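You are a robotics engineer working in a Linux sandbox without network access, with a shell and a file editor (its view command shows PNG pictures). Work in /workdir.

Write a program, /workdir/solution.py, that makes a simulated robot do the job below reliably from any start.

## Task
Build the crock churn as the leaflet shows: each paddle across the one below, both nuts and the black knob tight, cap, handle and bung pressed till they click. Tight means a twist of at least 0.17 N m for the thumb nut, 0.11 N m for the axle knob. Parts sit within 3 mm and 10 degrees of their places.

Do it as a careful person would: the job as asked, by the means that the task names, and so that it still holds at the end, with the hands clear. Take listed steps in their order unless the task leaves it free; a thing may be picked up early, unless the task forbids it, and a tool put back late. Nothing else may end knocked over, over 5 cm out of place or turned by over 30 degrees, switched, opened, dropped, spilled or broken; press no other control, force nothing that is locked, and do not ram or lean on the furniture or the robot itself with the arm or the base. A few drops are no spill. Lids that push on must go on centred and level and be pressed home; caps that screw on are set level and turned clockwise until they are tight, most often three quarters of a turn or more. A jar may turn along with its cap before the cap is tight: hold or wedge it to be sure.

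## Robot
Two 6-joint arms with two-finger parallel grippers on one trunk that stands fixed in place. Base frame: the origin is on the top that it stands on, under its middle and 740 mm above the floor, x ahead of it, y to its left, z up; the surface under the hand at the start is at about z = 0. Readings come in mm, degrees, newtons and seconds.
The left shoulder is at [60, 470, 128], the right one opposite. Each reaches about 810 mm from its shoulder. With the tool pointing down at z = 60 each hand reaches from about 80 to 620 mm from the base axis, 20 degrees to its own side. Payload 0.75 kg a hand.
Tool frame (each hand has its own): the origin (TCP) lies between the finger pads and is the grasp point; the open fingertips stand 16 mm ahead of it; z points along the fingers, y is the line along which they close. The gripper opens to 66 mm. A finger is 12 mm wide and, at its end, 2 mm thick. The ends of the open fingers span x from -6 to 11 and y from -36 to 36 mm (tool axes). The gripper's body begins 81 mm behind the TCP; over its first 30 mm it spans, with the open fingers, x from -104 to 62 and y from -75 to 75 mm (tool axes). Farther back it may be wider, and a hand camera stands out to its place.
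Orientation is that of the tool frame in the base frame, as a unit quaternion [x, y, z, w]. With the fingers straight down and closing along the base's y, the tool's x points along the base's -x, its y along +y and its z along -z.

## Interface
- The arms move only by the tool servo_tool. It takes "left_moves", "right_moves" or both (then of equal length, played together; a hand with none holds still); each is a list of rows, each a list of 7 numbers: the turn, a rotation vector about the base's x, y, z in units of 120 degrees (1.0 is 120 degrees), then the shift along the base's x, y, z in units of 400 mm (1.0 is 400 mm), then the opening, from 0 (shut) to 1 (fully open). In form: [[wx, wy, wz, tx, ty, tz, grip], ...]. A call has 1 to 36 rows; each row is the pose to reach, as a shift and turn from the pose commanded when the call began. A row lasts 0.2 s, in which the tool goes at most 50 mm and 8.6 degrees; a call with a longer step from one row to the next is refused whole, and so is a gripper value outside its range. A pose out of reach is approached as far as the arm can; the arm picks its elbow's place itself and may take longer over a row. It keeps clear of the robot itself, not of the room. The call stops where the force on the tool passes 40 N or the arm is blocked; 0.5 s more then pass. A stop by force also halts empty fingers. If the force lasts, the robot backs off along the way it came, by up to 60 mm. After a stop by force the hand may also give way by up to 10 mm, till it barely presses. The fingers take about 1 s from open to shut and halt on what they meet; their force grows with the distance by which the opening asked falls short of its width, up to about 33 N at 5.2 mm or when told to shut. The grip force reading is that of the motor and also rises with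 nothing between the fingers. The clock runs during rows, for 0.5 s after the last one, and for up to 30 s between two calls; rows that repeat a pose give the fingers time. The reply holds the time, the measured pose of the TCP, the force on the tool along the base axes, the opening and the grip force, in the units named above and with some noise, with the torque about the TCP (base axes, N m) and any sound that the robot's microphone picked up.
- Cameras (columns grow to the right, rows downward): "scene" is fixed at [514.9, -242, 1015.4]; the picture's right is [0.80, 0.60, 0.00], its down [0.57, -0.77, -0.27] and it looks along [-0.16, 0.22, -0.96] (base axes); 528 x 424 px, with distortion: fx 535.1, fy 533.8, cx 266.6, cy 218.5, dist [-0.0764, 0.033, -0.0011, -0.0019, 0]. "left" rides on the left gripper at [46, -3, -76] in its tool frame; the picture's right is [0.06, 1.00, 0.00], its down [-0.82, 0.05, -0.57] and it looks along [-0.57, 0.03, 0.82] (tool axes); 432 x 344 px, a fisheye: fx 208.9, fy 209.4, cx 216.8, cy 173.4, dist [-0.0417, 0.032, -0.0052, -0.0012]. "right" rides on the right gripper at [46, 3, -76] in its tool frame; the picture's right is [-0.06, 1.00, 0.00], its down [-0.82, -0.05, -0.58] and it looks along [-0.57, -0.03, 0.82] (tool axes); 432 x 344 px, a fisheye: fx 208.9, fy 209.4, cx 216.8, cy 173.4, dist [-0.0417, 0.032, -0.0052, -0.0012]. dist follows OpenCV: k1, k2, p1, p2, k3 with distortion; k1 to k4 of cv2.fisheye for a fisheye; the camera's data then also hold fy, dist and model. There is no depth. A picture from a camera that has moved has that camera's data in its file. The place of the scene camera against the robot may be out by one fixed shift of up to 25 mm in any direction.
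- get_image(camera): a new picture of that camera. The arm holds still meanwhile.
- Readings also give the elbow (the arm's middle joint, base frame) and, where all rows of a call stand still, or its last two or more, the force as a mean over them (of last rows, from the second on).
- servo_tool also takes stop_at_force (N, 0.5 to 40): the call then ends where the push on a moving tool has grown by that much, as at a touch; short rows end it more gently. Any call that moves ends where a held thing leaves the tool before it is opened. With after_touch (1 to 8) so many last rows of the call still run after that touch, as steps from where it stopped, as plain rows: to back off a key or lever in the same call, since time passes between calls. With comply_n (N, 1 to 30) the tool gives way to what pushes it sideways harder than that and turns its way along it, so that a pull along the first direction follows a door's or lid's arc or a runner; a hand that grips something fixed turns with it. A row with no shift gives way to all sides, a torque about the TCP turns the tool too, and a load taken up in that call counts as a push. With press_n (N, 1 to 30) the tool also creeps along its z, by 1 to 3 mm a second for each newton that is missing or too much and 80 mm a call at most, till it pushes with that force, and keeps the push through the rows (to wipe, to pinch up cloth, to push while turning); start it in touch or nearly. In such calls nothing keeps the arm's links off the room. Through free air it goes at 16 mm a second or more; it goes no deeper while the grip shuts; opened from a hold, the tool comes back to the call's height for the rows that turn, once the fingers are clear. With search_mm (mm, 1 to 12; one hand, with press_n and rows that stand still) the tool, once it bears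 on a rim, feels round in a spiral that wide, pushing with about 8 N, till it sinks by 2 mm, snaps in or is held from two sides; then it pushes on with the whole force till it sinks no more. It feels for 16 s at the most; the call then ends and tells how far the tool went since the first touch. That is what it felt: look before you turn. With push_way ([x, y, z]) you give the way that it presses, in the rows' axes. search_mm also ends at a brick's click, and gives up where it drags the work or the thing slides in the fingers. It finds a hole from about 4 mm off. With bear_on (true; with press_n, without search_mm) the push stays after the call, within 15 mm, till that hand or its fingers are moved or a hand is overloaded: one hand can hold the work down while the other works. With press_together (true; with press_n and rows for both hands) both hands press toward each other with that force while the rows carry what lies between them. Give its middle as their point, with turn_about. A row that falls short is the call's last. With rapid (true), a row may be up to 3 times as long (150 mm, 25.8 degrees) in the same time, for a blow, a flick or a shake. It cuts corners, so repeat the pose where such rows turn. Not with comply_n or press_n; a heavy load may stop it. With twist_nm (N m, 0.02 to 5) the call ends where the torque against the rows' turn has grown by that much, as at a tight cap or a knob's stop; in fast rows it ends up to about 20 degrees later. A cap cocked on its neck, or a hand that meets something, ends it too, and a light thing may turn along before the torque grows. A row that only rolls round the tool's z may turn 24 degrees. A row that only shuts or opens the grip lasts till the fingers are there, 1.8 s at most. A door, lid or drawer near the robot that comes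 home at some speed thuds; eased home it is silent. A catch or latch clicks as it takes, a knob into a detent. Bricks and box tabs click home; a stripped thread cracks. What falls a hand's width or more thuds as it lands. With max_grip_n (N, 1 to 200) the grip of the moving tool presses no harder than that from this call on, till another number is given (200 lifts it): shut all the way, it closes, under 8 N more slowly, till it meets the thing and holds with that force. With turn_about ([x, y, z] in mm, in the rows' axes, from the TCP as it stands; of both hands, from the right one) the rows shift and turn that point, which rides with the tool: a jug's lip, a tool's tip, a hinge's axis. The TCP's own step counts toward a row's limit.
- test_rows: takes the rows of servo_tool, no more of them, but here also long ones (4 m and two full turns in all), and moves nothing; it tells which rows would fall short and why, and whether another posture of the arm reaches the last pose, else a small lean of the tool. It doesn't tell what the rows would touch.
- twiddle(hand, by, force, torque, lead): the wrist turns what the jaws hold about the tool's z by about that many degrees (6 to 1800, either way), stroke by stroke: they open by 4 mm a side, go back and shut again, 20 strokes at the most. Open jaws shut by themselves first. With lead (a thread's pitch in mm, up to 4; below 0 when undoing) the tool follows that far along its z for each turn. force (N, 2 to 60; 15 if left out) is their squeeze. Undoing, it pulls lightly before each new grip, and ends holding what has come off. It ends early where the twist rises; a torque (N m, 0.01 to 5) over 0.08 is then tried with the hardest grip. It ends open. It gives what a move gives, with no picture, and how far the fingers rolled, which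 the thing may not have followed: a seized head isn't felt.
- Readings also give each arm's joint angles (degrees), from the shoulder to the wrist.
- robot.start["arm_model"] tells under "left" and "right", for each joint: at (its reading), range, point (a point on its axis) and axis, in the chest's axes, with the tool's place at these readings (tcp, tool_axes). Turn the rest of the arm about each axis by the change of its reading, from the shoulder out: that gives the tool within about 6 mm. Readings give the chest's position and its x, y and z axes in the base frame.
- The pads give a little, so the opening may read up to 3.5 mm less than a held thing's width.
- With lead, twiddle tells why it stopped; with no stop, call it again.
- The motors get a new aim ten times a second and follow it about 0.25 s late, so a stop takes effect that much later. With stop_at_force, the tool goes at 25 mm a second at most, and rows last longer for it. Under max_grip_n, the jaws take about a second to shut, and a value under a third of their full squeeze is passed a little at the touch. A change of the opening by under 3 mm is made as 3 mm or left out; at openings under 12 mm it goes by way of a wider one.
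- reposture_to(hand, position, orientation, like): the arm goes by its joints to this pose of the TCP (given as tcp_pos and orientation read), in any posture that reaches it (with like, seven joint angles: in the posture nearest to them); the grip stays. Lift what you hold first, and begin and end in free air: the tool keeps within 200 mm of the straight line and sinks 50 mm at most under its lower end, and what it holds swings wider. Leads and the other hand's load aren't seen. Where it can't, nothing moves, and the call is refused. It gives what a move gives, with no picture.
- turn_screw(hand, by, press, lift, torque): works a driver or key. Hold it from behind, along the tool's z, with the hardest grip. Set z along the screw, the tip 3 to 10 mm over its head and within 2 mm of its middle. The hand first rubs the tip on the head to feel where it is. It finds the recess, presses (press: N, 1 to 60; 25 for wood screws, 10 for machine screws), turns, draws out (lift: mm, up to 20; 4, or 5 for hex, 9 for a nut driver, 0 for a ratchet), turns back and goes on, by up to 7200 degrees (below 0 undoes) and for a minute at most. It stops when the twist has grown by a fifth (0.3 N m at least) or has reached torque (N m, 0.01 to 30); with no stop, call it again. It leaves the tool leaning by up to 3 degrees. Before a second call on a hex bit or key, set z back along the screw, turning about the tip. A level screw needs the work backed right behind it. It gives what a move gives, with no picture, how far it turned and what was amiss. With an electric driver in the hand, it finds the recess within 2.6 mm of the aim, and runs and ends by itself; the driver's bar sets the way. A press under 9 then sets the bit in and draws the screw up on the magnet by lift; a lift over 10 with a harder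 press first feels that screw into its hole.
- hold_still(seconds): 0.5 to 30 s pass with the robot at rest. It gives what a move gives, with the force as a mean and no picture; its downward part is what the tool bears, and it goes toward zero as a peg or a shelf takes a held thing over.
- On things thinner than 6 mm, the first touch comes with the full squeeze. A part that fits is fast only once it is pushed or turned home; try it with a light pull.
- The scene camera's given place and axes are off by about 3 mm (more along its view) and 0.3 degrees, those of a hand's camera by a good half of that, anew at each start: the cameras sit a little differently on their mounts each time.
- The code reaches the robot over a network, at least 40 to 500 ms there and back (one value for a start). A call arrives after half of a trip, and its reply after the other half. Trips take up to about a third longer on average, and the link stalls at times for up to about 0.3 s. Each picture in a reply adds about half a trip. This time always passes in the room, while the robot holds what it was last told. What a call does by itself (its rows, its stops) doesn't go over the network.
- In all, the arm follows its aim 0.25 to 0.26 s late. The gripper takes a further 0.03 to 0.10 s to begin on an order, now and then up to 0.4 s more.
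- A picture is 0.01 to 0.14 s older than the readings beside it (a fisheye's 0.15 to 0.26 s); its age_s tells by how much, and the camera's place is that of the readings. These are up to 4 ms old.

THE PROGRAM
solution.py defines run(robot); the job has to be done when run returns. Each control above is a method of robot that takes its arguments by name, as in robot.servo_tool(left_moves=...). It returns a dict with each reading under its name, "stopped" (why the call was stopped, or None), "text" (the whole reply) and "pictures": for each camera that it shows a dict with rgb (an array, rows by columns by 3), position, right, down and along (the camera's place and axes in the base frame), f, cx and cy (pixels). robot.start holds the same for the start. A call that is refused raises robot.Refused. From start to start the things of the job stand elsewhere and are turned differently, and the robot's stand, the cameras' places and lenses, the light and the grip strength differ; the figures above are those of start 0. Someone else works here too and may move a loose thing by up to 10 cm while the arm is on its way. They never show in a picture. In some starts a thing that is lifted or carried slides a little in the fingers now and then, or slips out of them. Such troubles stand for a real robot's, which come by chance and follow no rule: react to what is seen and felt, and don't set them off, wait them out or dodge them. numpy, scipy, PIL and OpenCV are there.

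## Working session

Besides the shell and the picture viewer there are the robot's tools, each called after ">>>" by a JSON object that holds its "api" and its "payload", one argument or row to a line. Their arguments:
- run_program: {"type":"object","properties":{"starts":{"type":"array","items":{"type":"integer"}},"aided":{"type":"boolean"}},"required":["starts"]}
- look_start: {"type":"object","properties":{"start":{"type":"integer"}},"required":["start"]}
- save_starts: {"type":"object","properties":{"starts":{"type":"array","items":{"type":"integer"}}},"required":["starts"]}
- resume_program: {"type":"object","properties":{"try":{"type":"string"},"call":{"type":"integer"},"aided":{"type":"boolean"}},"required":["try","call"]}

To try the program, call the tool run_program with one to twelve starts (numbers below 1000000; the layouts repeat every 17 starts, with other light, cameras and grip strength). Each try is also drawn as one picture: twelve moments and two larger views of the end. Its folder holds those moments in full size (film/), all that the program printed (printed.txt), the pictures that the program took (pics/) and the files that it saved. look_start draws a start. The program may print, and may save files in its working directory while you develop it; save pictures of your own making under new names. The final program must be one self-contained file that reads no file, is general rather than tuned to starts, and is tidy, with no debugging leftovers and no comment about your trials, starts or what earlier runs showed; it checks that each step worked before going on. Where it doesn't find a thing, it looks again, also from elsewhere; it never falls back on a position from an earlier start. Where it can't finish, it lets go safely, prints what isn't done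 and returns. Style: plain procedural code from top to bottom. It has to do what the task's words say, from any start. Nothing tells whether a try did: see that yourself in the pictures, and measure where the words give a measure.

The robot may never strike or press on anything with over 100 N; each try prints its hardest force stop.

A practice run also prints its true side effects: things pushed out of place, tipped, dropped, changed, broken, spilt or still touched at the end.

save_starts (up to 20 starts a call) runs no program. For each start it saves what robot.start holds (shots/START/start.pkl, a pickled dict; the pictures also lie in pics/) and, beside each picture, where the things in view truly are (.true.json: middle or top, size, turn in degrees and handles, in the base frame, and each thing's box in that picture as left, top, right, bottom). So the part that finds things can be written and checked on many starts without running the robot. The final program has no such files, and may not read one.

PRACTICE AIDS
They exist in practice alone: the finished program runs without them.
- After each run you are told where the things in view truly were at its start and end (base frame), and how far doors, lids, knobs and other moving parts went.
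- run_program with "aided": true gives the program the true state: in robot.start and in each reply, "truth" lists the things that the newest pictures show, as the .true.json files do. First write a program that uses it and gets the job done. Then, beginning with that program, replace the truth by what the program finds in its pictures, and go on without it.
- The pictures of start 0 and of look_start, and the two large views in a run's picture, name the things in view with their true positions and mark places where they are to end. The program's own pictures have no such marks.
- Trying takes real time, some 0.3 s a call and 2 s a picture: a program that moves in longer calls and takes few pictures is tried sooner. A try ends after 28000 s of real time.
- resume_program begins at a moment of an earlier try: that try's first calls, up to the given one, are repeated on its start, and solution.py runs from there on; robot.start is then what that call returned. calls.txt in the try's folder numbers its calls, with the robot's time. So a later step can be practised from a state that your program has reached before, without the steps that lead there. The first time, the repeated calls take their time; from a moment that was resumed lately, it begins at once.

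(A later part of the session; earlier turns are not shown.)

```bash
cd /workdir; cat src/50_plan.py src/60_grasp.py
```

```text
# ---------------------------------------------------------------- planning and moving

PINCH = np.array([2.5, 0, 10])                         # where the pads meet a thing, in the tool's axes
TIP = np.array([3.7, 0, 16])                           # the middle of the shut fingertips
GRIPPER = np.array([(x, y, -81) for x in np.linspace(-104, 62, 9) for y in np.linspace(-1, 1, 7) * (75 if abs(x) < 30 else 42)]
                   + [(x, y, z) for x, z in ((40, -66), (64, -72)) for y in (-22, 0, 22)])


def hand_points(gap):
    """Points on the outside of fingers, gripper and camera, in the tool's axes."""
    cuts = np.array([(16, -1.5, 8.5, 2.5), (-20, -15, 16, 18), (-34, -21, 27, 36), (-55, -29, 27, 42)])
    cuts = np.vstack([np.linspace(a, b, n, endpoint=False) for a, b, n in zip(cuts, cuts[1:], (8, 2, 2))] + [cuts[-1]])
    pts = [(x, s * (gap / 2 + y), z) for z, x0, x1, w in cuts for x in (x0, (x0 + x1) / 2, x1) for y in (1, w) for s in (-1, 1)]
    return np.vstack([pts, GRIPPER])


def bulk(shape):
    return shape.get('bulk') or shape['solids'] + shape.get('unseen', [])


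def distance(solids, P):
    """How far each of the points P is from the solids."""
    out = []
    for s in solids:
        d = P[:, :2] - s['at']
        if 'r' in s:
            r = np.hypot(*d.T)
            side = np.maximum(r - s['r'], s['bore'] - r if s['bore'] else -99)
        else:
            e = np.abs(d) - s['half']
            side = np.hypot(*np.maximum(e, 0).T) + np.minimum(e.max(1), 0)
        over = np.maximum(P[:, 2] - s['z'][1], s.get('under', -999) - P[:, 2])
        if 'slope' in s:
            over = np.maximum(over, (P[:, 2] - s['slope'] * (d[:, 1] + s['half'][1])) / np.hypot(1, s['slope']))
        out.append(np.hypot(np.maximum(side, 0), np.maximum(over, 0)) + np.minimum(np.maximum(side, over), 0))
    return np.min(out, 0)


def obstacles(but=None, near=None, below=999):
    """The solids of all that stands about, each blocking the space so far below it too; with near, only those round
    that pose that rise over it."""
    world = []
    for thing in S['things']:
        if thing['state'] in ('lying', 'built', 'fixed') and thing is not but:
            W, solids = where(thing), bulk(thing['shape'])
            if near is not None:
                close = norm((W - near)[:2, 3]) < 170 + thing['shape']['size']
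                solids = [s for s in solids if close and W[2, 3] + s['z'][1] > near[2, 3] + 1]
            world += [([dict(s, under=s['z'][0] - below) for s in solids], inv(W))] if solids else []
    return world


def room(P, world):
    """The least distance from the points P to the obstacles."""
    return min([distance(solids, apply(U, P)).min() for solids, U in world] + [99])


def body_points(thing):
    pts = []
    for s in bulk(thing['shape']):
        edge = ring(s['r'], s['z'][0], *s['at']) if 'r' in s else frame(*s['half'], s['z'][0], *s['at'])
        pts.append(edge[::4, :3])
    return np.vstack(pts)


def link_room(hand, q):
    """How far the links stay from the leaflet, beyond a margin of which the slack is given up."""
    q = q + flex(hand, q)
    elbow, wrist = chain(hand, q)[:2]
    shoulder, tilt = S[hand]['shoulder'], q[1] + .197
    knee = shoulder + 300 * np.array([np.cos(tilt) * np.cos(q[0]), np.cos(tilt) * np.sin(q[0]), np.sin(tilt)])
    side = 35 * np.array([-np.sin(q[0]), np.cos(q[0]), 0])
    P = np.vstack([np.linspace(shoulder, knee, 31)[10:] + i * side for i in (-1, 0, 1)] + [np.linspace(elbow, wrist, 16)])
    return distance(bulk(SHAPES['leaflet']), apply(inv(where(part('leaflet'))), P)).min() - 29 + S['slack']


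def arm_room(hand, q):
    """How far the arm stays from the leaflet and the robot's post; below zero also where a joint would be near its end."""
    ends = np.degrees([q[1] - .2, q[2] - .2, q[4] - .2, 2.18 - q[4], 1.9 - abs(q[3]), 2.95 - abs(q[5])]).min()
    if ends < 0:
        return ends
    return min(link_room(hand, q), np.hypot(*apply(pose(*chain(hand, q)[2:]), GRIPPER)[:, :2].T).min() - 36)


def guarded(hand, path):
    """The path, unless it would take the arm into the leaflet."""
    if min(link_room(hand, q) for q in path) < min(-2, link_room(hand, S[hand]['q']) - 2):
        raise Trouble('the %s arm cannot get there past the leaflet' % hand)
    return path


def can_reach(hand, T):
    return arm_room(hand, reading_for(hand, T)) > 0


def raised(T, dz):
    return flat(z=dz) @ T


def grasp(shape, jaws, lean):
    """A thing's pose in the tool's axes, with the jaws closing along jaws and the fingers leaning about that line."""
    drop = (16 - PINCH[2]) * np.cos(lean) + (8.5 - PINCH[0]) * abs(np.sin(lean))
    R = pointing(jaws - np.pi / 2, lean)
    return inv(pose(np.r_[shape.get('at', (0, 0)), shape['floor'] + 2 + drop] - R @ PINCH, R))


def go(hand, T, step=40, **how):
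    return follow(hand, guarded(hand, line(hand, S[hand]['q'], reading_for(hand, T), step)), **how)


def heading(hand, P):
    return np.arctan2(*(P - S[hand]['shoulder'])[1::-1])


def pointing(toward, lean):
    """The tool's axes with the fingers down and leaning out that way, its camera on the near side."""
    return about(2, toward) @ about(1, np.pi - lean)


def lifted_clear(hand, T, height=0, points=TIP[None]):
    """T raised till all the points are over the height; leaned and drawn in as far as the arm needs for that."""
    toward = np.r_[(T[:3, 3] - S[hand]['shoulder'])[:2], 0]
    toward /= norm(toward)
    for lean in np.radians([0, 6, 12, 18, 24, 30]):
        U = pose(T[:3, 3], turn(lean * np.cross(toward, UP)) @ T[:3, :3])
        U = raised(U, max(0, height - apply(U, points)[:, 2].min()))
        if can_reach(hand, U):
            break
    return U


def rise(hand, height, step=10):
    go(hand, lifted_clear(hand, raised(tool(hand), height)), step, learn=False)


def travel(hand, T, grip=None):
    """Take the hand to T over everything that stands in between."""
    arm, world, T = S[hand], obstacles(), lifted_clear(hand, T)
    points = hand_points(arm['gap'] if grip is None else max(arm['gap'], 66 * grip))
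    if arm['held']:
        points = np.vstack([points, apply(arm['held']['pose'], body_points(arm['held']))])
    now = tool(hand)
    need = min(18, room(apply(now, points), world) - 2, room(apply(T, points), world) - 2)
    spare = min(16, arm_room(hand, arm['q']), arm_room(hand, reading_for(hand, T))) - 1
    for height in range(0, 260, 20):
        q0, q1 = [reading_for(hand, lifted_clear(hand, U, height, points)) for U in (now, T)]
        across = arc(hand, q0, q1, 40)
        P = np.vstack([apply(tool(hand, q), points) for q in across])
        if (room(P, world) > max(need, min(18, height / 6)) and min(arm_room(hand, q) for q in across) > spare
                and P[:, 2].min() > min(board()[2, 3] + 15, apply(T, points)[:, 2].min() - 1)):
            break
    end = reading_for(hand, T)
    path = across if np.abs(q0 - arm['q']).max() < .01 else line(hand, arm['q'], q0, 30) + across
    if np.abs(end - q1).max() > .01:
        path = path + line(hand, q1, end, 25)
    if arm['lost']:
        if np.abs(q0 - arm['q']).max() > .01:
            follow(hand, line(hand, arm['q'], q0, 30))
        reposture(hand, arm['q'])
        return travel(hand, T, grip)
    if fell_short(follow(hand, guarded(hand, path), grip=grip)):
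        raise Trouble('the %s arm was stopped on its way' % hand)
    if norm((tool(hand) - T)[:3, 3]) > 14:
        reposture(hand, end)


def resting(hand):
    """The readings at which a dip will leave the joints."""
    arm = S[hand]
    return arm['q'].copy() if arm['rest'] is None else arm['aim'] + arm['rest']


def wrist_for(hand, T, point):
    """Readings that put a point of the tool where T has it, with azimuth and bend left as they stand."""
    q, free = resting(hand), [1, 3, 4, 5]

    def miss(q):
        U = tool(hand, q)
        return np.r_[apply(U, point) - apply(T, point), 50 * rotvec(U[:3, :3] @ T[:3, :3].T)[2]]
    for _ in range(3):
        J = np.column_stack([(miss(q + e) - miss(q)) / 1e-5 for e in np.eye(6)[free] * 1e-5])
        q[free] -= np.linalg.solve(J.T @ J + np.eye(4), J.T @ miss(q))
    return q


def lifted(hand, q, height):
    """q with the whole arm swung up about the shoulder by that height."""
    return q + np.eye(6)[1] * height / norm((chain(hand, q)[2] - S[hand]['shoulder'])[:2])


def dip(hand, T, point, height=0., step=3, free=True):
    """Swing the arm about its shoulder till a point of the tool is so high over its place in T. The other joints
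    shake loose meanwhile and come to rest at steady offsets from their aims, so this is the finest move there is."""
    arm = S[hand]
    rest, goal, end = arm['rest'], wrist_for(hand, T, point), arm['q'].copy()
    end[1] = lifted(hand, goal, height)[1]
    reply = follow(hand, arc(hand, arm['q'], end, step), learn=free, shift=(goal - resting(hand)) * (0, 0, 0, 1, 1, 1))
    if not arm['lost']:
        now = arm['q'] - arm['aim']
        arm['rest'] = rest if not free else now if rest is None else .4 * rest + .6 * now
    return reply


def settle(hand, T, point, height, step=10):
    """Stand so high over T that a dip ends there, with the last millimetres left to the wrist."""
    arm = S[hand]
    for _ in range(3):
        goal = lifted(hand, reading_for(hand, T), height + 8)
        if arm['rest'] is None:
            follow(hand, guarded(hand, line(hand, arm['q'], goal, step)))
        elif norm(apart(tool(hand, wrist_for(hand, T, point)), T)[3:]) > np.radians(1.2):
            back = lifted(hand, goal, 8) - (np.sign(goal[0] - arm['q'][0]) * .012, 0, .015, 0, 0, 0)
            follow(hand, [back] * 2 + arc(hand, back, goal, 6))
        else:
            return
        dip(hand, T, point, height)


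def lower(hand, T):
    """Dip till the pads are at T, and again where the arm has stuck short of it."""
    for _ in range(3):
        dip(hand, T, PINCH, step=5)
        if (tool(hand) - T)[2, 3] < 1.8:
            return


def set_jaws(hand, gap, **how):
    send(hand, [S[hand]['aim']], [min(gap / 66, 1.)], **how)


def parking(hand):
    return pose(S[hand]['shoulder'] * (1, 1.05, 0) + (310, 0, 300), about(1, np.pi))


def park(hand):
    if norm((tool(hand) - parking(hand))[:3, 3]) > 40:
        travel(hand, parking(hand))


# ---------------------------------------------------------------- choosing a grasp, taking up and setting down

SLIP = np.array([2, .4, 2, .03, .08, .08])             # how far a thing may sit from where the fingers were set on it


def leans_to(most, step=6):
    return np.radians([0] + [s * a for a in range(step, most + 1, step) for s in (1, -1)])


def clear_of(shape):
    """How far above their grasp the fingers are clear of a thing."""
    return shape['top'] + 3 - shape['floor']


def pose_cost(hand, T, points, world, lift):
    """What it costs to have the tool at T and to lift it from there; inf where that cannot be."""
    qs = [reading_for(hand, raised(T, dz)) for dz in (0, lift)]
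    spare = min(arm_room(hand, q) for q in qs)
    clear = room(apply(T, points), world) if spare > 0 else 0
    if clear < 2:
        return np.inf
    return np.degrees(np.arccos(min(-T[2, 2], 1))) + 40 / min(clear, 12) + 300 / min(spare + 2, 26) + 2 * qs[0][5] ** 2 + max(0, 45 - np.degrees(qs[0][2])) ** 2 / 25


def jaws_free(shape, G, gap):
    """How far the fingers stay from the other parts of the thing that they grip."""
    return distance(shape['beside'], apply(inv(G), hand_points(gap)[:60])).min() if 'beside' in shape else 99


def righted(shape, G):
    """A grasp of a tumbled part, as one of the shape that it is to be set down as."""
    return G @ shape.get('righted', np.eye(4))


def grasp_costs(hand, thing, shape, W, gap, lift, leans, falls=(0,), shove=False, below=999):
    """What each grasp of a thing at W costs, by jaws and lean, and how far above W the hand has to stay.
    With shove, the closing fingers may turn the thing."""
    world, points = obstacles(thing, W, below), hand_points(gap)
    costs = np.full((len(shape['jaws']), len(leans)), np.inf)
    stays = np.zeros(costs.shape)
    for i, j in np.ndindex(costs.shape):
        G = grasp(shape, np.radians(shape['jaws'][i]), leans[j])
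        T = W @ inv(G)
        lows = [apply(inv(U), points)[:, 2].min() for U in (G, righted(shape, G))]
        if lows[0] < shape['floor'] + 1 or lows[1] < -1 or not can_reach(hand, raised(T, falls[-1])):
            continue
        shut = jaws_free(shape, G, shape['width'])
        free = jaws_free(shape, G, gap) if shove else shut
        for fall in falls if free > (2 if shove else .3) else ():
            costs[i, j] = pose_cost(hand, raised(T, fall), points, world, lift - fall) + fall / 4 + 12 / (2 + min(free, 6)) + 10 * (shut < 0)
            stays[i, j] = fall
            if np.isfinite(costs[i, j]):
                break
    return costs, stays


def plan_direct(thing, W, job):
    """The best hand and grasp for taking a thing from W straight to its seat."""
    shape, ways, leans = SHAPES[job['name']], [dict(cost=np.inf)], leans_to(job['lean'])
    jaws = np.array(shape['jaws'])
    turns = jaws[None] - jaws[:, None]
    for hand in HANDS:
        if hand not in job['costs']:
            job['costs'][hand] = grasp_costs(hand, thing, shape, seat(job), shape['width'] + 8, job['clear'] + 22, leans, job['falls'])
        put, stays = job['costs'][hand]
        if np.isfinite(put.min()):
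            take = grasp_costs(hand, thing, shape, W, shape['width'] + 18, 45, leans)[0]
            total = take[:, None] + put[None] + np.where(turns % (shape['period'] or 1), np.inf, 0)[..., None]
            i, k, j = np.unravel_index(total.argmin(), total.shape)
            ways.append(dict(cost=total[i, k, j], hand=hand, shape=shape, grasp=grasp(shape, np.radians(jaws[i]), leans[j]),
                             gap=shape['width'] + 18, turn=np.radians(turns[i, k]), fall=stays[k, j]))
    return min(ways, key=lambda way: way['cost'])


def on_board(W, margin=0):
    return all(np.abs((inv(where(part('board'))) @ W)[:2, 3]) < BOARD - margin)


def arm_length(job, P):
    """How far the places P are from the nearest shoulder whose hand can do the job."""
    return np.min([np.linalg.norm(P - S[h]['shoulder'], axis=-1) + 999 * np.isinf(job['costs'][h][0].min()) for h in HANDS], 0)


def free_spots(thing, job, hand):
    """Places on the board, or on the plate while that lies there, from which a thing is easily brought to its seat."""
    grid = tiles(where(part('board')), BOARD - max(thing['shape']['size'], 35), 5)
    free = np.min([distance(solids, apply(U, grid)) for solids, U in obstacles(thing)], 0) - thing['shape']['size']
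    far, spots = np.linalg.norm(grid - S[hand]['shoulder'], axis=1), []
    for k in np.argsort(np.maximum(arm_length(job, grid), 500) + np.maximum(far, 540) - np.minimum(free, 40)):
        if free[k] > 15 and len(spots) < 6 and all(norm(grid[k] - p) > 25 for p in spots):
            spots.append(grid[k])
    plate = part('plate')
    return spots + [apply(where(plate), (x, 0, 10)) for x in (-48, 48) if plate['state'] == 'lying' and plate is not thing]


def plan_spot(thing, job, hand, G):
    """Where to set down a thing that is held as G, so that it can be taken up well; and what that costs."""
    shape, points, puts = thing['shape'], hand_points(thing['shape']['width'] + 14), []
    for p in free_spots(thing, job, hand):
        world, here = obstacles(thing, pose(p)), []
        for yaw in np.radians(ANY):
            spot = flat(*p, yaw)
            if room(apply(spot, body_points(thing)), world) > 12:
                here.append((pose_cost(hand, spot @ inv(G), points, world, 45), spot))
        puts += sorted(here, key=first)[:3 if shape['period'] else 1]
    puts = [(cost / 3 + min(plan_direct(thing, spot, job)['cost'], arm_length(job, spot[:3, 3])), spot) for cost, spot in puts if np.isfinite(cost)]
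    return min(puts + [(np.inf, None)], key=first)


def turned_free(shape, G):
    """A grasp after the closing fingers have turned the thing till they are clear of its other parts."""
    turns = sorted(np.radians(range(-60, 61, 3)), key=abs)
    return next((G @ flat(yaw=a) for a in turns if jaws_free(shape, G @ flat(yaw=a), shape['width']) > 0), G)


def holds(thing):
    """How a thing may be held, with the opening for it, in groups; the later ones are for tight corners."""
    shape = thing['shape']
    groups = [[(shape, 66 if 'beside' in shape else shape['width'] + 22)], [(shape, shape['width'] + 10)]]
    return groups + [[(dict(shape, **end), end['width'] + 9) for end in shape.get('ends', [])]]


def plan_relay(thing, job):
    """The easiest grasp of a thing by any hand, however it leans, for moving it to a better spot. As a last resort,
    the hand reaches in under the plate, with just the room that it needs to hover there."""
    ways, leans = [dict(cost=np.inf)], leans_to(54, 3)
    for below, group in product((999, clear_of(thing['shape']) + 17), holds(thing)):
        for (shape, gap), hand in product(group, HANDS):
            take = grasp_costs(hand, thing, shape, where(thing), gap, 45, leans, shove=True, below=below)[0]
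            i, j = np.unravel_index(take.argmin(), take.shape)
            if np.isfinite(take[i, j]):
                G = grasp(shape, np.radians(shape['jaws'][i]), leans[j])
                cost, spot = plan_spot(thing, job, hand, righted(shape, turned_free(shape, G)))
                ways.append(dict(cost=take[i, j] + cost, hand=hand, shape=shape, grasp=G, gap=gap, spot=spot))
        if any(np.isfinite(way['cost']) for way in ways):
            break
    return min(ways, key=lambda way: way['cost'])


def use(hand):
    """Get the other arm out of the way."""
    park(HANDS[1 - HANDS.index(hand)])


def look_at(P, hands=HANDS, least=150):
    """Take a picture of the place P with a hand's camera, from as near as is safe and past the churn if that can be."""
    ways, world, points = [], obstacles(), hand_points(66)
    churn = [(t['shape']['solids'] + t['shape'].get('unseen', []), inv(where(t))) for t in S['things'] if t['state'] == 'built']
    for hand, swing, lean, rise in product(hands, np.radians(range(-90, 91, 30)), np.radians([0, 15, 30]), (0, 30, 60, 100)):
        R = pointing(heading(hand, P) + swing, lean)
        sight, mount = R @ (-.34, 0, .94), R @ S[hand]['mount'][:3, 3]
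        eye = P + sight * (max(least, P[2] + 50) + rise + mount[2] - P[2]) / sight[2]
        T = pose(eye - mount, R)
        if can_reach(hand, T) and room(apply(T, points), world) > 15:
            far = np.abs(reading_for(hand, T) - S[hand]['q']).max()
            hidden = P[2] < 30 and any(shaded(solids, apply(U, [P]), apply(U, eye))[0] for solids, U in churn)
            ways.append((pose_cost(hand, T, points, world, 0) + rise / 3 + 5 * far + 60 * hidden, hand, T))
    if not ways:
        raise Trouble('no hand can look there')
    _, hand, T = min(ways, key=first)
    use(hand)
    travel(hand, T, grip=1.)
    return dict(look(hand), place=P)


def find_again(thing, hand, radius, span):
    if not see_lying(look(hand), thing, radius, span):
        raise Trouble('the %s is not where it was' % thing['name'])


def mind_held(view, thing, spread):
    if see_held(view, thing, spread) < GOOD:
        raise Trouble('the %s cannot be made out in the fingers' % thing['name'])


def out_from_under(thing, way):
    """Where the plate hangs over a thing or over the hand that takes it: the shift that brings both into the open."""
    W, world = where(thing), obstacles(thing)
    P = apply(W, np.vstack([body_points(thing), apply(inv(way['grasp']), hand_points(way['gap']))]))
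    if room(P, world) >= min(room(P, obstacles(thing, below=30)), 10):
        return np.zeros(3)
    away = (W - base())[:3, 3]
    return max((away * f for f in np.linspace(0, 1, 17)), key=lambda shift: min(room(P + shift + 30 * UP, world), 12))


def close_on(thing, way):
    """From above a thing: go down round it, shut the fingers and lift it a little."""
    hand, shape, G = way['hand'], way['shape'], way['grasp']
    settle(hand, where(thing) @ inv(G), PINCH, clear_of(shape), 15)
    find_again(thing, hand, 6, 6)
    for stand in S['things']:
        if stand['name'] == STANDS.get(thing['name']) and norm((where(stand) - where(thing))[:3, 3]) < 30:
            stand['pose'] = thing['pose']
    T = where(thing) @ inv(G)
    settle(hand, T, PINCH, clear_of(shape))
    lower(hand, T)
    G = inv(tool(hand)) @ where(thing)
    set_jaws(hand, 0)
    if abs(S[hand]['gap'] + 1.5 - shape['width']) > 4:
        raise Trouble('the fingers missed the %s' % thing['name'])
    G[1, 3] -= apply(G, np.r_[shape.get('at', (0, 0)), shape['floor'] + 8])[1]
    thing.update(state='held', hand=hand, shape=shape.get('then', shape), origin=where(thing), pose=righted(shape, turned_free(shape, G)))
    S[hand]['held'] = thing
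    go(hand, lifted_clear(hand, raised(T, 30)), 10)


def take_up(thing, way):
    """Take a thing up; false if it turns out to lie otherwise than the grasp was planned for."""
    hand, shape, planned, aside = way['hand'], way['shape'], where(thing), out_from_under(thing, way)
    T = pose(aside) @ planned @ inv(way['grasp'])
    use(hand)
    travel(hand, raised(T, max(45, clear_of(shape) + 15)), grip=way['gap'] / 66)
    find_again(thing, hand, 25, 180 if shape['size'] < 40 else 20)
    moved = apart(planned, where(thing))
    if norm(moved[:2]) > 15 or abs(moved[5]) > np.radians(10):
        return False
    try:
        close_on(thing, way)
    finally:
        if aside.any():
            go(hand, raised(T, 30), 10)
    mind_held(look(hand), thing, SLIP)
    return True


def let_go(thing, state, W, gap):
    hand = thing['hand']
    set_jaws(hand, gap)
    S[hand]['held'] = None
    thing.update(state=state, shape=SHAPES[thing['name']], pose=inv(base() if state == 'built' else board()) @ W)


def set_down(thing, job, spot):
    """Lay a held thing where it is best taken up again; failing that, on the given spot."""
    hand = thing['hand']
    if norm((where(thing) - seat(job))[:2, 3]) < 20 and height_of(thing, job) < job['clear'] + 15:
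        rise(hand, job['clear'] + 20 - height_of(thing, job), 8)
    cost, best = plan_spot(thing, job, hand, thing['pose'])
    spot = best if np.isfinite(cost) and thing['name'] != 'shaft' else spot
    travel(hand, raised(spot, 25) @ inv(thing['pose']))
    see_held(look(hand), thing, SLIP)
    go(hand, raised(spot, 4) @ inv(thing['pose']), 10)
    go(hand, raised(spot, -3) @ inv(thing['pose']), 3, learn=False)
    W = where(thing)
    let_go(thing, 'lying', flat(W[0, 3], W[1, 3], spot[2, 3], yaw_of(W)), thing['shape']['width'] + 14)
    rise(hand, 40, 12)
```

```bash
cd /workdir; cat src/65_survey.py src/80_run.py
```

```text
# ---------------------------------------------------------------- finding everything

SURE = .5                                              # the score from which a thing counts as found


def new_thing(name, T, state='lying'):
    return dict(name=name, shape=SHAPES[name], pose=T, state=state)


def upright(T, z):
    return flat(T[0, 3], T[1, 3], z, yaw_of(T))


def unfold():
    """From the start, with nothing known yet: raise the hands and swing them out to the sides."""
    for hand in HANDS:
        reposture(hand, S[hand]['q'])
        high = lifted(hand, S[hand]['q'], 340 - tool(hand)[2, 3])
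        follow(hand, arc(hand, S[hand]['q'], high, 40) + arc(hand, high, reading_for(hand, parking(hand)), 40))


def likeliest(view, shape, W, half, span, most):
    """The best matches of an upright shape in a rectangle round W, turned by up to span degrees from it."""
    C, yaws = camera(view), yaws_near(shape, yaw_of(W), span)
    radius = min(max(norm((C - W)[:3, 3]) / (20 if shape['face'] > 22 else 9), 30), max(half))
    found = [match for P in tiles(W, half, radius / 1.2) for match in search(view, C, shape, flat(*P), radius, yaws)]
    best = []
    for _, T in sorted(found, key=first, reverse=True):
        if len(best) < most and all(norm((T - U)[:3, 3]) > 6 for U in best):
            best.append(T)
    return best


def find_crock(view):
    def tried(T):
        S['x'][SLOT['churn']:][:3] = T[0, 3], T[1, 3], yaw_of(T)
        return measure(view, part('crock'), FIXED, learn=False)[1]
    tried(max(likeliest(view, SHAPES['crock'], board() @ flat(380), (260, 330), 90, 6), key=tried, default=base()))
    return measure(view, part('crock'), FIXED)[1] > SURE


def find_fixture(view, thing, guesses, half, span):
    """Find the board or the leaflet near one of the guesses; true if it was found."""
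    def tried(T):
        return measure(view, dict(thing, pose=inv(board()) @ T), np.array([20, 20, .3, .002, .002, .05]), learn=False)[::-1]
    found = [tried(T) for W in guesses for T in likeliest(view, thing['shape'], W, half, span, 8)]
    score, T = max(found + [(SURE, None)], key=first)
    if score > SURE:
        thing['pose'] = upright(T, thing['pose'][2, 3])
    return score > SURE


def find_ground(view):
    """Find the crock, the board under it and the leaflet beside it, which tells the churn's back from its front."""
    if not (find_crock(view) and find_fixture(view, part('board'), [base()], (120, 120), 12)):
        return False
    sides = [base() @ flat(yaw=a) @ flat(0, 240, -10) for a in (0, np.pi)]
    facing = [W for W in sides if (inv(W) @ camera(view))[:3, 3] @ (0, -.87, .5) > 300]
    if not find_fixture(view, part('leaflet'), facing, (130, 70), 14):
        return False
    S['x'][SLOT['churn'] + 2] += np.pi * (abs(wrap(yaw_of(where(part('leaflet'))) - yaw_of(base()))) > np.pi / 2)
    return True


def calibrate(hand):
    """Learn anew how an arm truly stands, from the churn as its camera sees it."""
    mark, i = S['landmark'], SLOT[hand] + np.arange(9)
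    S['cov'][i, i] += ARM_DOUBT ** 2
    for least, enough in ((150, .62), (230, .55), (190, .47)):
        view, W = look_over(apply(base(), 84 * UP), [hand], least), where(mark)
        guesses = [T for dz in range(-24, 25, 8)
                   for _, T in search(view, camera(view), mark['shape'], raised(W, dz), 40, yaws_near(mark['shape'], yaw_of(W), 12), 2)]
        score, guess = max([(measure(view, mark, FIXED, T, learn=False)[1], T) for T in guesses] + [(0, W)], key=first)
        if score > enough:
            return measure(view, mark, FIXED, guess)
    raise Trouble('the churn cannot be made out from the %s hand' % hand)


def get_bearings(start):
    """Find the ground plan in the scene camera, then bring that and both hands to terms on the crock."""
    S['things'] = [new_thing('crock', flat(), 'built'), new_thing('board', flat(), 'fixed'), new_thing('leaflet', flat(z=-10), 'fixed')]
    S['landmark'] = part('crock')
    start_filter(start)
    unfold()
    for reply in (None, start):
        start_filter(start)
        view = look('scene', reply)
        if find_ground(view):
            break
    else:
        raise Trouble('the crock and the leaflet cannot be found')
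    for hand in sorted(HANDS, key=lambda hand: -norm(S[hand]['shoulder'] - where(part('leaflet'))[:3, 3])):
        fixtures = [(thing, inv(camera(view)) @ where(thing)) for thing in (part('board'), part('leaflet'))]
        calibrate(hand)
        see_landmark(view)
        for thing, T in fixtures:
            find_fixture(view, thing, [upright(camera(view) @ T, where(thing)[2, 3])], (25, 25), 2)
    S['stood'] = base()


def look_over(P, hands=HANDS, least=150):
    """Look at a place, keeping over anything that may stand on the board."""
    S['things'].append(new_thing('headroom', part('board')['pose'], 'fixed'))
    try:
        return look_at(P, hands, least)
    finally:
        S['things'].pop()


def off_tint(view, shape, T):
    """By how much the colours of a thing's top, at T in the camera's axes, miss those of its kind."""
    if 'tint' not in shape:
        return 0
    if 'ground' not in view:
        uv = pixels(view, apply(inv(camera(view)), tiles(where(part('board')), BOARD - 10, 6)))
        view['ground'] = np.median(sample(view['image'], uv[sample(view['clear'], uv, cv2.INTER_NEAREST) > 0]), 0)
    P = shape.get('spots', np.vstack([shape['top'] * UP, ring(.55 * shape['size'], shape['top'])[:, :3]]))
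    top = np.log((sample(view['image'], pixels(view, apply(T, P))) + 8) / (view['ground'] + 8))
    r, g, b = np.median(top[1:], 0)
    tint = np.array([(r + g + b) / 3, r - g, g - b, top[0].mean() - (r + g + b) / 3])
    return min(2 * np.abs(tint - np.clip(tint, *shape['tint'])).sum(), .4)


def judged(views, name, shape, W):
    """A thing supposed at W, scored and placed by the three views that show that place best."""
    W = W if on_board(W) else upright(W, board()[2, 3] - 10)
    thing = dict(new_thing(name, inv(board()) @ W), shape=shape)

    def worth(view):
        return (view['f'] / norm((camera(view) - W)[:3, 3])) ** 2 * max(in_sight(view, thing, W) - .6, 1e-6)
    marks = []
    for weight, view in sorted(((worth(view), view) for view in views), key=first, reverse=True)[:3]:
        C = camera(view)
        for _, U in search(view, C, shape, W, 14, yaws_near(shape, yaw_of(W), 180 if shape['size'] < 40 else 6), 1):
            T, _, score = fit(view, shape, inv(C) @ U, LOOSE + (0, 0, 2, .01, .01, 0), hiders(view, thing))
            marks.append((weight, score - off_tint(view, shape, T) - .015 * max(abs((C @ T - W)[2, 3]) - 4, 0), C @ T))
    score = sum(weight * score for weight, score, _ in marks) / (sum(map(first, marks)) + 1e-3) - .12 * (not on_board(W))
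    return dict(thing, score=score, pose=upright(marks[0][2] if marks else W, thing['pose'][2, 3]))


def stands_free(thing):
    """Whether a thing could stand there: outside the crock, in nothing but its own stand, and not in the air."""
    stand = next((t for t in S['things'] if t['name'] == STANDS.get(thing['name'])), None)
    W, world = where(thing), obstacles(stand, below=40)
    P = apply(W, np.vstack([body_points(thing), (0, 0, 0)]) * (.8, .8, 0))
    if thing['pose'][2, 3] > 15:
        return room(P + 4 * UP, world) > -1 and room(P[-1:] - 4 * UP, world) < 0
    return room(P + 4 * UP, world) > -1 and norm((W - base())[:2, 3]) > 60


def proposals(view, name, shape, count):
    """Where a view suggests things of a kind: on the board, and on the plate or, for that itself, on its rack."""
    W = where(part('board'))
    areas = [(W, BOARD + 30)] if view['name'] == 'scene' else [(upright(pose(view['place']), W[2, 3]), (130, 130))]
    if name == 'plate':
        areas += [(raised(W, 12), half) for W, half in areas]
    else:
        areas += [(raised(where(t), 10), (80, 56)) for t in S['things'] if t['name'] == 'plate']
    return [T for W, half in areas for T in likeliest(view, shape, W, half, 180, count + (4 if view['name'] == 'scene' else 1))]


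def take_stock(views, wanted):
    """Find the wanted things, the large ones first. The scene camera proposes, and where that fails the hands do."""
    def missing(name):
        return wanted.count(name) - len(lying(name))
    S['things'] = [t for t in S['things'] if t['state'] != 'lying']
    for kinds in (['plate'], ['wheel'], ['paddle'], ['shaft'], [name for name in SHAPES if 'tint' in SHAPES[name]]):
        found = []
        for sources, enough, fallen in ((views[:1], SURE + .06, []), (views[1:], SURE - .04, TUMBLED.get(wanted[0], []))):
            found += [judged(views, name, shape, W) for name in kinds if missing(name)
                      for shape in [SHAPES[name]] + fallen * (name == wanted[0])
                      for view in sources for W in proposals(view, name, shape, missing(name))]
            for thing in sorted(found, key=lambda t: -t['score']):
                if thing['score'] > enough and missing(thing['name']) and stands_free(thing):
                    S['things'].append(thing)


def survey(todo):
    """Find the parts for the jobs still to do: from afar with the arms out of the way, then from close above."""
    for hand in HANDS:
        park(hand)
    views = [look('scene')]
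    see_landmark(views[0])
    under_plate = [apply(base(), (x, 0, 0)) for x in (-62, 62) if S['landmark']['name'] == 'plate']
    for P in sorted([*tiles(where(part('board')), BOARD, 100), *under_plate], key=lambda P: P[1]):
        try:
            views.append(look_over(P))
        except Trouble as trouble:
            print('Passing over a part of the board: %s.' % trouble)
    take_stock(views, [job['name'] for job in todo])
    for job in todo:
        job['costs'] = {}
    for name, stand in STANDS.items():
        if lying(name) and all(t['name'] != stand for t in S['things']):
            S['things'].append(new_thing(stand, part(name)['pose'], 'fixed'))


# ---------------------------------------------------------------- the whole job, and what to do when a step fails

def free_hands(job):
    """Put down or let go of what the hands have, and lift them clear."""
    for hand in HANDS:
        arm, thing = S[hand], S[hand]['held']
        if thing and grips_it(hand):
            set_down(thing, job, thing['origin'])
        elif thing:
            arm['held'], thing['state'] = None, 'lying'
        if tool(hand)[2, 3] < 220:
            set_jaws(hand, max(arm['gap'], SHAPES[job['name']]['width'] + 10) * (arm['gap'] > 3), max_grip_n=200)
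            rise(hand, 45)


def look_at_seat(job):
    """The best match of the part on its seat, at any height, with its score."""
    home = as_built(job)
    view = inspect(home, HANDS, 190)
    things = [dict(home, pose=raised(home['pose'], height)) for height in np.arange(0, job['entry'] + 5, 5)]
    return max(((see_built(view, thing, np.array([1.5, 1.5, 2.5, .05, .05, .15])), thing) for thing in things), key=first)


def recover(job, todo, doubt_arms):
    """After trouble, find out where the part has got to: onto its seat, or somewhere on the board."""
    thing = job['thing'] or {}
    hand = thing.get('hand')
    was_held = thing.get('state') == 'held' and grips_it(hand)
    if was_held and thing['name'] == 'shaft':
        return rise(hand, 20)
    free_hands(job)
    if doubt_arms:
        for side in HANDS:
            calibrate(side)
    if was_held or not thing:
        return
    thing['state'] = 'lying'
    S['things'] = [t for t in S['things'] if t is not thing]
    score, found = look_at_seat(job) if hand else (0, None)
    if score < SURE + .15:
        survey(todo)
        others = lying(job['name'])
        if score < GOOD or len(others) == [j['name'] for j in todo].count(job['name']) and min(t['score'] for t in others) > score:
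            job['finished'] = False
            return
    job['thing'] = dict(found, hand=hand)
    S['things'].append(job['thing'])
    resumable = job['finish'] in (screw_home, press_home) and is_home(found, job, job['level'] + 2)
    if not is_home(found, job):
        job['finished'] = False
    if not (resumable or is_home(found, job)):
        job['thing'].update(state='lying', pose=inv(board()) @ upright(where(found), where(found)[2, 3]))


def put_in(job, todo):
    """Fetch a job's part, put it in and check it; a part that is on its seat already is only finished."""
    if job['thing'] is None or job['thing']['state'] == 'lying':
        if not lying(job['name']):
            survey(todo)
        if not lying(job['name']):
            raise Trouble('the %s cannot be found' % job['name'])
        if job['name'] == 'nut':
            find_stud(job)
        fetch(job, todo)
    thing = job['thing']
    if thing['state'] == 'held':
        engage(thing, job)
    if not job['finished'] and (thing['state'] == 'held' or job['finish'] in (screw_home, press_home)):
        job['finish'](thing, job)
    job['finished'] = True
    check(thing, job)


def insist(job, todo):
    """Do a job, with a few fresh tries after trouble; true if it is done."""
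    for attempt in range(8):
        try:
            if attempt:
                recover(job, todo, attempt == 3)
            put_in(job, todo)
            return True
        except (Trouble, S['robot'].Refused) as trouble:
            print('Trouble with the %s: %s.' % (job['name'], trouble))
    return False


def withdraw(job):
    """Leave the hands empty and clear. What cannot be put back is lowered where it is till it touches."""
    try:
        free_hands(job)
    except (Trouble, S['robot'].Refused):
        for hand in HANDS:
            thing, S[hand]['held'] = S[hand]['held'], None
            if thing:
                go(hand, raised(tool(hand), (board() - where(thing))[2, 3]), 8, learn=False, stop_at_force=20)
                let_go(thing, 'lying', where(thing), 66)
                rise(hand, 60)


def run(robot):
    S.clear()
    S.update(robot=robot, slack=0)
    todo = jobs()
    for hand in HANDS:
        new_arm(robot.start, hand)
    note(robot.start)
    try:
        get_bearings(robot.start)
        while todo and insist(todo[0], todo):
            todo.pop(0)
        if todo:
            withdraw(todo[0])
        for hand in HANDS:
            park(hand)
    except (Trouble, robot.Refused) as trouble:
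        print('Stopped: %s.' % trouble)
    print('Not done: %s.' % ', '.join(job['name'] for job in todo) if todo else 'The churn is built.')
```

```bash
cd /workdir; cat src/70_build.py
```

```text
# ---------------------------------------------------------------- putting the parts together

# How far these may shift within the churn.
PLAY = dict(shaft=np.array([.3, .3, .1, .02, .02, .02]), wheel=np.array([.5, .5, .3, .01, .01, .1]))


def new_job(name, on, rel, entry, level, clear, finish=None, lean=6, falls=(0,), twist=0.):
    """A part's seat is at rel on another. Counted from there, it meets its seat's mouth at the height entry,
    is surely in below level, and is free of everything at clear."""
    return dict(locals(), costs={}, thing=None, turn=0., fall=0, finished=False)


def seat(job):
    return where(part(job['on'])) @ job['rel']


def over(thing, job, height):
    """The tool's pose with the held thing so high over its seat."""
    return seat(job) @ flat(z=height, yaw=job['turn']) @ inv(thing['pose'])


def height_of(thing, job):
    return (inv(seat(job)) @ where(thing))[2, 3]


def plan_way(thing, job):
    """Straight to its seat if that is easy enough, else by way of a better spot. The shaft cannot stand by itself."""
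    direct = plan_direct(thing, where(thing), job)
    if 'then' in thing['shape']:
        return plan_relay(thing, job)
    relay = plan_relay(thing, job) if direct['cost'] > 60 and thing['name'] != 'shaft' else direct
    return relay if relay['cost'] < direct['cost'] else direct


def choose(job):
    """The nearest part for a job that can be grasped, and the way to do it; at need, closer past the leaflet."""
    things = sorted(lying(job['name']), key=lambda t: (t is not job['thing'], norm((where(t) - seat(job))[:2, 3])))
    for slack, thing in product((0, 5, 10, 15), things):
        S['slack'] = slack
        way = plan_way(thing, job)
        if np.isfinite(way['cost']):
            return thing, way
    S['slack'] = 0
    raise Trouble('no hand can get at the %s' % job['name'])


def fetch(job, todo):
    """Get a part for the job into a hand that can put it in."""
    for _ in range(6):
        job['thing'], way = choose(job)
        if job['name'] == 'plate' and 'spot' not in way:
            inspect(as_built(job), [way['hand']])
        if take_up(job['thing'], way):
            if 'spot' not in way:
                return job.update(turn=way['turn'], fall=way['fall'])
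            set_down(job['thing'], job, way['spot'])
            if 'then' in way['shape']:
                survey(todo)
    raise Trouble('no hand can bring the %s to its place' % job['name'])


def see_churn(view, radius=0):
    if see_landmark(view, radius) < GOOD:
        raise Trouble('the churn is not where it was')


def make_sure_it_fits(thing, job):
    hand, T = thing['hand'], over(thing, job, job['fall'])
    points = apply(T, hand_points(S[hand]['gap']))
    if not (can_reach(hand, T) and can_reach(hand, over(thing, job, job['clear'] + 8))) or room(points, obstacles(thing, seat(job))) < -1:
        raise Trouble('the %s sits askew in the fingers' % thing['name'])


def sight(thing, job, radius=0):
    """Look at the held thing and at its seat, both in one picture; only the plate hides all that is under it."""
    view = look(thing['hand'])
    mind_held(view, thing, SLIP / 2)
    if thing['name'] != 'plate':
        see_churn(view, radius)
    if job['on'] in PLAY:
        see_built(view, part(job['on']), PLAY[job['on']])
    make_sure_it_fits(thing, job)


def hover(thing, job):
    """Hold the thing just over its seat's mouth."""
    settle(thing['hand'], over(thing, job, job['entry']), thing['pose'][:3, 3], job['clear'] - job['entry'] + 8)


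def touch(thing, job, dx, dy):
    """Lower the thing at its seat's mouth, so far aside along the tool's axes, and farther if it seems to be going in.
    Gives the height at which it stops."""
    hand = thing['hand']
    T = pose(tool(hand)[:3, :3] @ (dx, dy, 0)) @ over(thing, job, job['entry'])
    dip(hand, T, thing['pose'][:3, 3], -7, free=False)
    if job['level'] <= height_of(thing, job) < job['entry'] - 1.5:
        dip(hand, T, thing['pose'][:3, 3], -11, free=False)
    return height_of(thing, job)


def engage(thing, job):
    """Bring the thing and get it past the mouth of its seat; where it stands on the rim, look and try beside."""
    hand, S['clicked'] = thing['hand'], False
    loosen(1.5)
    make_sure_it_fits(thing, job)
    travel(hand, over(thing, job, max(job['clear'] + 28, 122 - seat(job)[2, 3])))
    sight(thing, job, 20)
    hover(thing, job)
    for dx, dy in ((0, 0), (0, 0), (1.1, 0), (-1.1, 0), (0, 1.1), (0, -1.1), (0, 0), (2, 0), (-2, 0)):
        sight(thing, job)
        hover(thing, job)
        if touch(thing, job, dx, dy) < job['level']:
            return
        dip(hand, over(thing, job, job['entry']), thing['pose'][:3, 3], job['clear'] - job['entry'] + 10, 5)
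        loosen(1)
    raise Trouble('the %s does not go on' % thing['name'])


def release(thing, job, height=0.):
    hand = thing['hand']
    let_go(thing, 'built', seat(job) @ flat(z=height, yaw=job['turn']), thing['shape']['width'] + 8)
    rise(hand, job['clear'] - job['fall'] + 20, 12)


def slide_home(thing, job):
    hand = thing['hand']
    go(hand, raised(tool(hand), (job['fall'] or -3) - height_of(thing, job)), 5, learn=False)
    if job['on'] == 'crock' and height_of(thing, job) > 6:
        raise Trouble('the %s sticks on its way down' % thing['name'])
    release(thing, job)


def roll(hand, by, step=22):
    """Roll the tool about the pads' middle by so many degrees, clockwise from behind. Gives the torque it ends with."""
    arm, n = S[hand], int(abs(by) / step) + 1
    p, R = chain(hand, arm['aim'])[2:]
    axis, pivot = R[:, 2], R[:, 0] * PINCH[0]
    rows = [[*(axis * by / 120 * (i + 1) / n).tolist(), 0, 0, 0, arm['grip']] for i in range(n)]
    reply = note(S['robot'].servo_tool(**{hand + '_moves': rows}, turn_about=pivot.tolist()))
    Q = turn(axis * np.radians(by))
    arm['aim'] = joints(hand, p + pivot - Q @ pivot, Q @ R)
    if fell_short(reply):
        lose_aim(hand)
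    return -np.array(reply[hand + '_wrist_torque']) @ axis


def mesh_home(thing, job):
    """Where the wheel's teeth stand on the pinion's, rock it till it sinks."""
    hand = thing['hand']
    go(hand, raised(tool(hand), -3 - height_of(thing, job)), 4, learn=False)
    for by in (6, -12, 18, -24, 30, -36, 42):
        if height_of(thing, job) < 5:
            break
        roll(hand, by, 4)
    go(hand, over(thing, job, -3), 3, learn=False)
    release(thing, job)


def astray(thing):
    """How far the pads' middle is off a part's axis."""
    return norm((apply(tool(thing['hand']), PINCH) - where(thing)[:3, 3])[:2])


def wind_back(thing):
    """Lift the open fingers and roll them back as far as they go. Gives what the wrist's friction reads on the way."""
    hand = thing['hand']
    if S[hand]['lost'] or astray(thing) > 3.5:
        rise(hand, 30)
    else:
        dip(hand, tool(hand), PINCH, 5)
    if S[hand]['lost']:
        reposture(hand, S[hand]['q'])
    by = -155 - np.degrees(S[hand]['aim'][5])
    n = int(abs(by) / 109) + 1
    return [-roll(hand, by / n) for _ in range(n) if by < -10]


def straddle(thing, job):
    """Set the open fingers evenly round a part that sits on its thread."""
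    hand = thing['hand']
    loosen(1.5)
    view = look(hand)
    see_churn(view)
    thing['pose'] = inv(base()) @ seat(job) @ flat(z=height_of(thing, job))
    if see_built(view, thing, np.array([1.5, 1.5, 1.5, .02, .02, .01])) < GOOD - .12:
        raise Trouble('the %s is not on its thread' % thing['name'])
    T = pose(np.r_[where(thing)[:2, 3], seat(job)[2, 3] + 10], about(2, yaw_of(tool(hand))) @ about(0, np.pi)) @ pose(-PINCH)
    off = apart(tool(hand), T)
    if astray(thing) > 3.5 or off[2] > 12 or norm(off[3:]) > np.radians(2.2):
        rise(hand, max(18 - off[2], 1))
        settle(hand, T, PINCH, 10)
    elif astray(thing) > 1.1 or off[2] < 4:
        dip(hand, T, PINCH, max(off[2], 3) + 5)
    lower(hand, T)


def spin(thing, friction, caught):
    """One quick stroke with a light grip, bearing down till the thread has caught; false if it met resistance."""
    hand = thing['hand']
    set_jaws(hand, 0, max_grip_n=11)
    if not caught:
        bear_down(hand, 3.5)
    for _ in range(4):
        if roll(hand, 76) - friction > .13 or S[hand]['lost'] or astray(thing) > 4:
            return False
    return True


def tighten(thing, twist, friction):
    """One stroke in small steps with the hardest grip; true once the twist is reached."""
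    hand, felt, hard = thing['hand'], [0, 0], 0
    set_jaws(hand, 0)
    while S[hand]['aim'][5] < 2.6 and not S[hand]['lost'] and hard < 10 and astray(thing) < 5:
        felt.append(roll(hand, 3 if felt[-1] > .075 else 11) - friction)
        hard += felt[-1] > .1
        if min(felt[-2:]) > twist or felt[-1] > twist + .07:
            return True
    return False


def screw_home(thing, job):
    hand, gap = thing['hand'], thing['shape']['width'] + 13
    if thing['state'] == 'held':
        let_go(thing, 'built', seat(job) @ flat(z=height_of(thing, job)), gap)
    else:
        use(hand)
        travel(hand, raised(where(thing), 40) @ inv(grasp(thing['shape'], heading(hand, where(thing)[:3, 3]) + np.pi / 2, 0)), gap / 66)
    friction, free = [], True
    for stroke_count in range(16):
        friction += wind_back(thing)
        straddle(thing, job)
        if abs(wrap(yaw_of(base()) - yaw_of(S['stood']))) > np.radians(25):
            raise Trouble('the crock turns along with the %s' % thing['name'])
        if free and height_of(thing, job) > 1.7:
            free, tight = spin(thing, np.median(friction or [.12]), stroke_count > 0), False
        else:
            free, tight = True, tighten(thing, job['twist'], np.median(friction or [.12]))
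        set_jaws(hand, gap, max_grip_n=200)
        if tight:
            return rise(hand, 30)
    raise Trouble('the %s does not get tight' % thing['name'])


def bear_down(hand, force):
    """Lead shoulder and elbow so that the tool bears straight down with about that force; the wrist keeps its aim."""
    arm = S[hand]
    lever = np.array([chain(hand, arm['q'] + e)[2][2] - chain(hand, arm['q'])[2][2] for e in np.eye(6)[1:3] * 1e-5]) / 1e-2
    aim = arm['aim'].copy()
    aim[1:3] = arm['q'][1:3] + arm['lag'][1:3, 0] - force * lever / STIFFNESS
    return send(hand, spaced(hand, list(np.linspace(arm['aim'], aim, 5)[1:])) + [aim] * 2)


def press(hand, most, way):
    """Bear down ever harder, till it clicks, the force reads most, or the tool has sunk by more than the way."""
    floor = tool(hand)[2, 3] - way
    for force in range(4, most + 3, 3):
        reply = bear_down(hand, force)
        if S['clicked'] or reply['stopped'] or reply[hand + '_wrist_force'][2] > most or tool(hand)[2, 3] < floor:
            break
    bear_down(hand, 0)


def poke(thing, job):
    """Press on a part's top with the shut fingertips of the hand that gets there best."""
    points, world, P = hand_points(0), obstacles(thing), apply(where(thing), thing['shape']['top'] * UP)
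    ways = [(hand, pointing(heading(hand, P) + swing, 0)) for hand in HANDS for swing in np.radians(range(-90, 91, 30))]
    hand, R = min(ways, key=lambda way: pose_cost(way[0], pose(P, way[1]) @ pose(-TIP), points, world, 30) + 15 * (way[0] != thing['hand']))
    use(hand)
    travel(hand, pose(P + 25 * UP, R) @ pose(-TIP), grip=.6)
    loosen(1.5)
    view = look(hand)
    see_churn(view, 8)
    if see_built(view, thing, np.array([1.5, 1.5, 1, .07, .07, .01])) < GOOD or height_of(thing, job) > job['level'] + 2:
        raise Trouble('the %s does not stand in its seat' % thing['name'])
    set_jaws(hand, 0)
    T = pose(apply(where(thing), thing['shape']['top'] * UP), R) @ pose(-TIP)
    settle(hand, T, TIP, 10)
    dip(hand, T, TIP, -4, free=False)
    if norm((tool(hand) - T)[:3, 3]) < 6:
        press(hand, 33, 10)
    rise(hand, 25)


def press_home(thing, job):
    """Press a part in, first in the fingers and then, harder, with their tips, till it clicks."""
    if thing['state'] == 'held':
        dip(thing['hand'], over(thing, job, 0), thing['pose'][:3, 3], -2, free=False)
        press(thing['hand'], 9, 8)
        release(thing, job, max(height_of(thing, job), 0))
    for _ in range(2):
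        if not S['clicked']:
            poke(thing, job)
    if not S['clicked']:
        raise Trouble('the %s does not click' % thing['name'])
    thing['pose'] = inv(base()) @ seat(job)


def inspect(thing, hands, least=150):
    """Look at a part of the churn from close above."""
    view = look_at(apply(where(thing), thing['shape']['top'] * UP), hands, least)
    loosen(1.5)
    (see_landmark if thing['name'] == 'plate' else see_churn)(view, 8)
    return view


def as_built(job):
    return new_thing(job['name'], inv(base()) @ seat(job) @ flat(yaw=job['turn']), 'built')


def find_stud(job):
    """Measure where a nut's stud stands in the plate's hole, which leaves it a little play."""
    crock = part('crock')
    crock['pose'] = flat()
    view = inspect(as_built(job), HANDS)
    T, score = measure(view, crock, np.array([.6, .6, .1, .001, .001, .008]), learn=False, reaches=(3, 2, 1.5, 1.2))
    off = (inv(base()) @ T @ job['rel'] - job['rel'])[:2, 3]
    if score > GOOD:
        crock['pose'] = flat(*off / max(1, norm(off) / 1.2))


def cover(view, plate, job):
    """From now on the plate stands for the churn; find the shaft against it."""
    S['landmark'], plate['pose'] = plate, job['rel']
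    see_landmark(view, 8)
    part('shaft')['pose'] = flat(z=8, yaw=wrap(yaw_of(S['top paddle']['pose']), np.pi / 2))
    see_built(view, part('shaft'), PLAY['shaft'])


def is_home(thing, job, height=5):
    off = apart(seat(job) @ flat(yaw=job['turn']), where(thing))
    return norm(off[:2]) < 4 and -5 < off[2] < height and norm(off[3:5]) * thing['shape']['size'] < 4


def check(thing, job):
    """Make sure that a part sits in its place."""
    view = inspect(thing, [thing['hand']])
    if see_built(view, thing, np.array([1, 1, 2.5, .01, .01, .1])) < GOOD or not is_home(thing, job):
        raise Trouble('the %s is not in its place' % thing['name'])
    if thing['name'] == 'paddle':
        S['top paddle'] = thing
    if thing['name'] == 'plate':
        cover(view, thing, job)


def jobs():
    return ([new_job('shaft', 'crock', flat(z=8), 14, 11, 14, slide_home, 18)]
            + [new_job('paddle', 'shaft', flat(z=19.5 + 13 * i, yaw=i * np.pi / 2), 78.5 - 13 * i, 75 - 13 * i, 88.5 - 13 * i,
                       slide_home, falls=range(0, 41, 5)) for i in range(4)]
            + [new_job('plate', 'crock', flat(z=84.5), 20, 17, 32, slide_home, 18)]
            + [new_job('nut', 'crock', flat(x, 0, 95), 9, 7.5, 9, screw_home, 0, twist=.22) for x in (-70, 70)]
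            + [new_job('pinion', 'shaft', flat(z=87), 10, 6.8, 21, slide_home),
               new_job('cap', 'shaft', flat(z=100), 8, 5.5, 8, press_home),
               new_job('wheel', 'plate', flat(0, 45.5, 10), 21, 18, 31, mesh_home),
               new_job('knob', 'plate', flat(0, 45.5, 33.3), 8, 6.6, 8, screw_home, 0, twist=.16),
               new_job('handle', 'wheel', flat(0, 23.7, 8), 12.5, 9.5, 26, press_home),
               new_job('bung', 'plate', flat(0, -37.1, 13.5), 8, 8.2, 8, press_home)])
```

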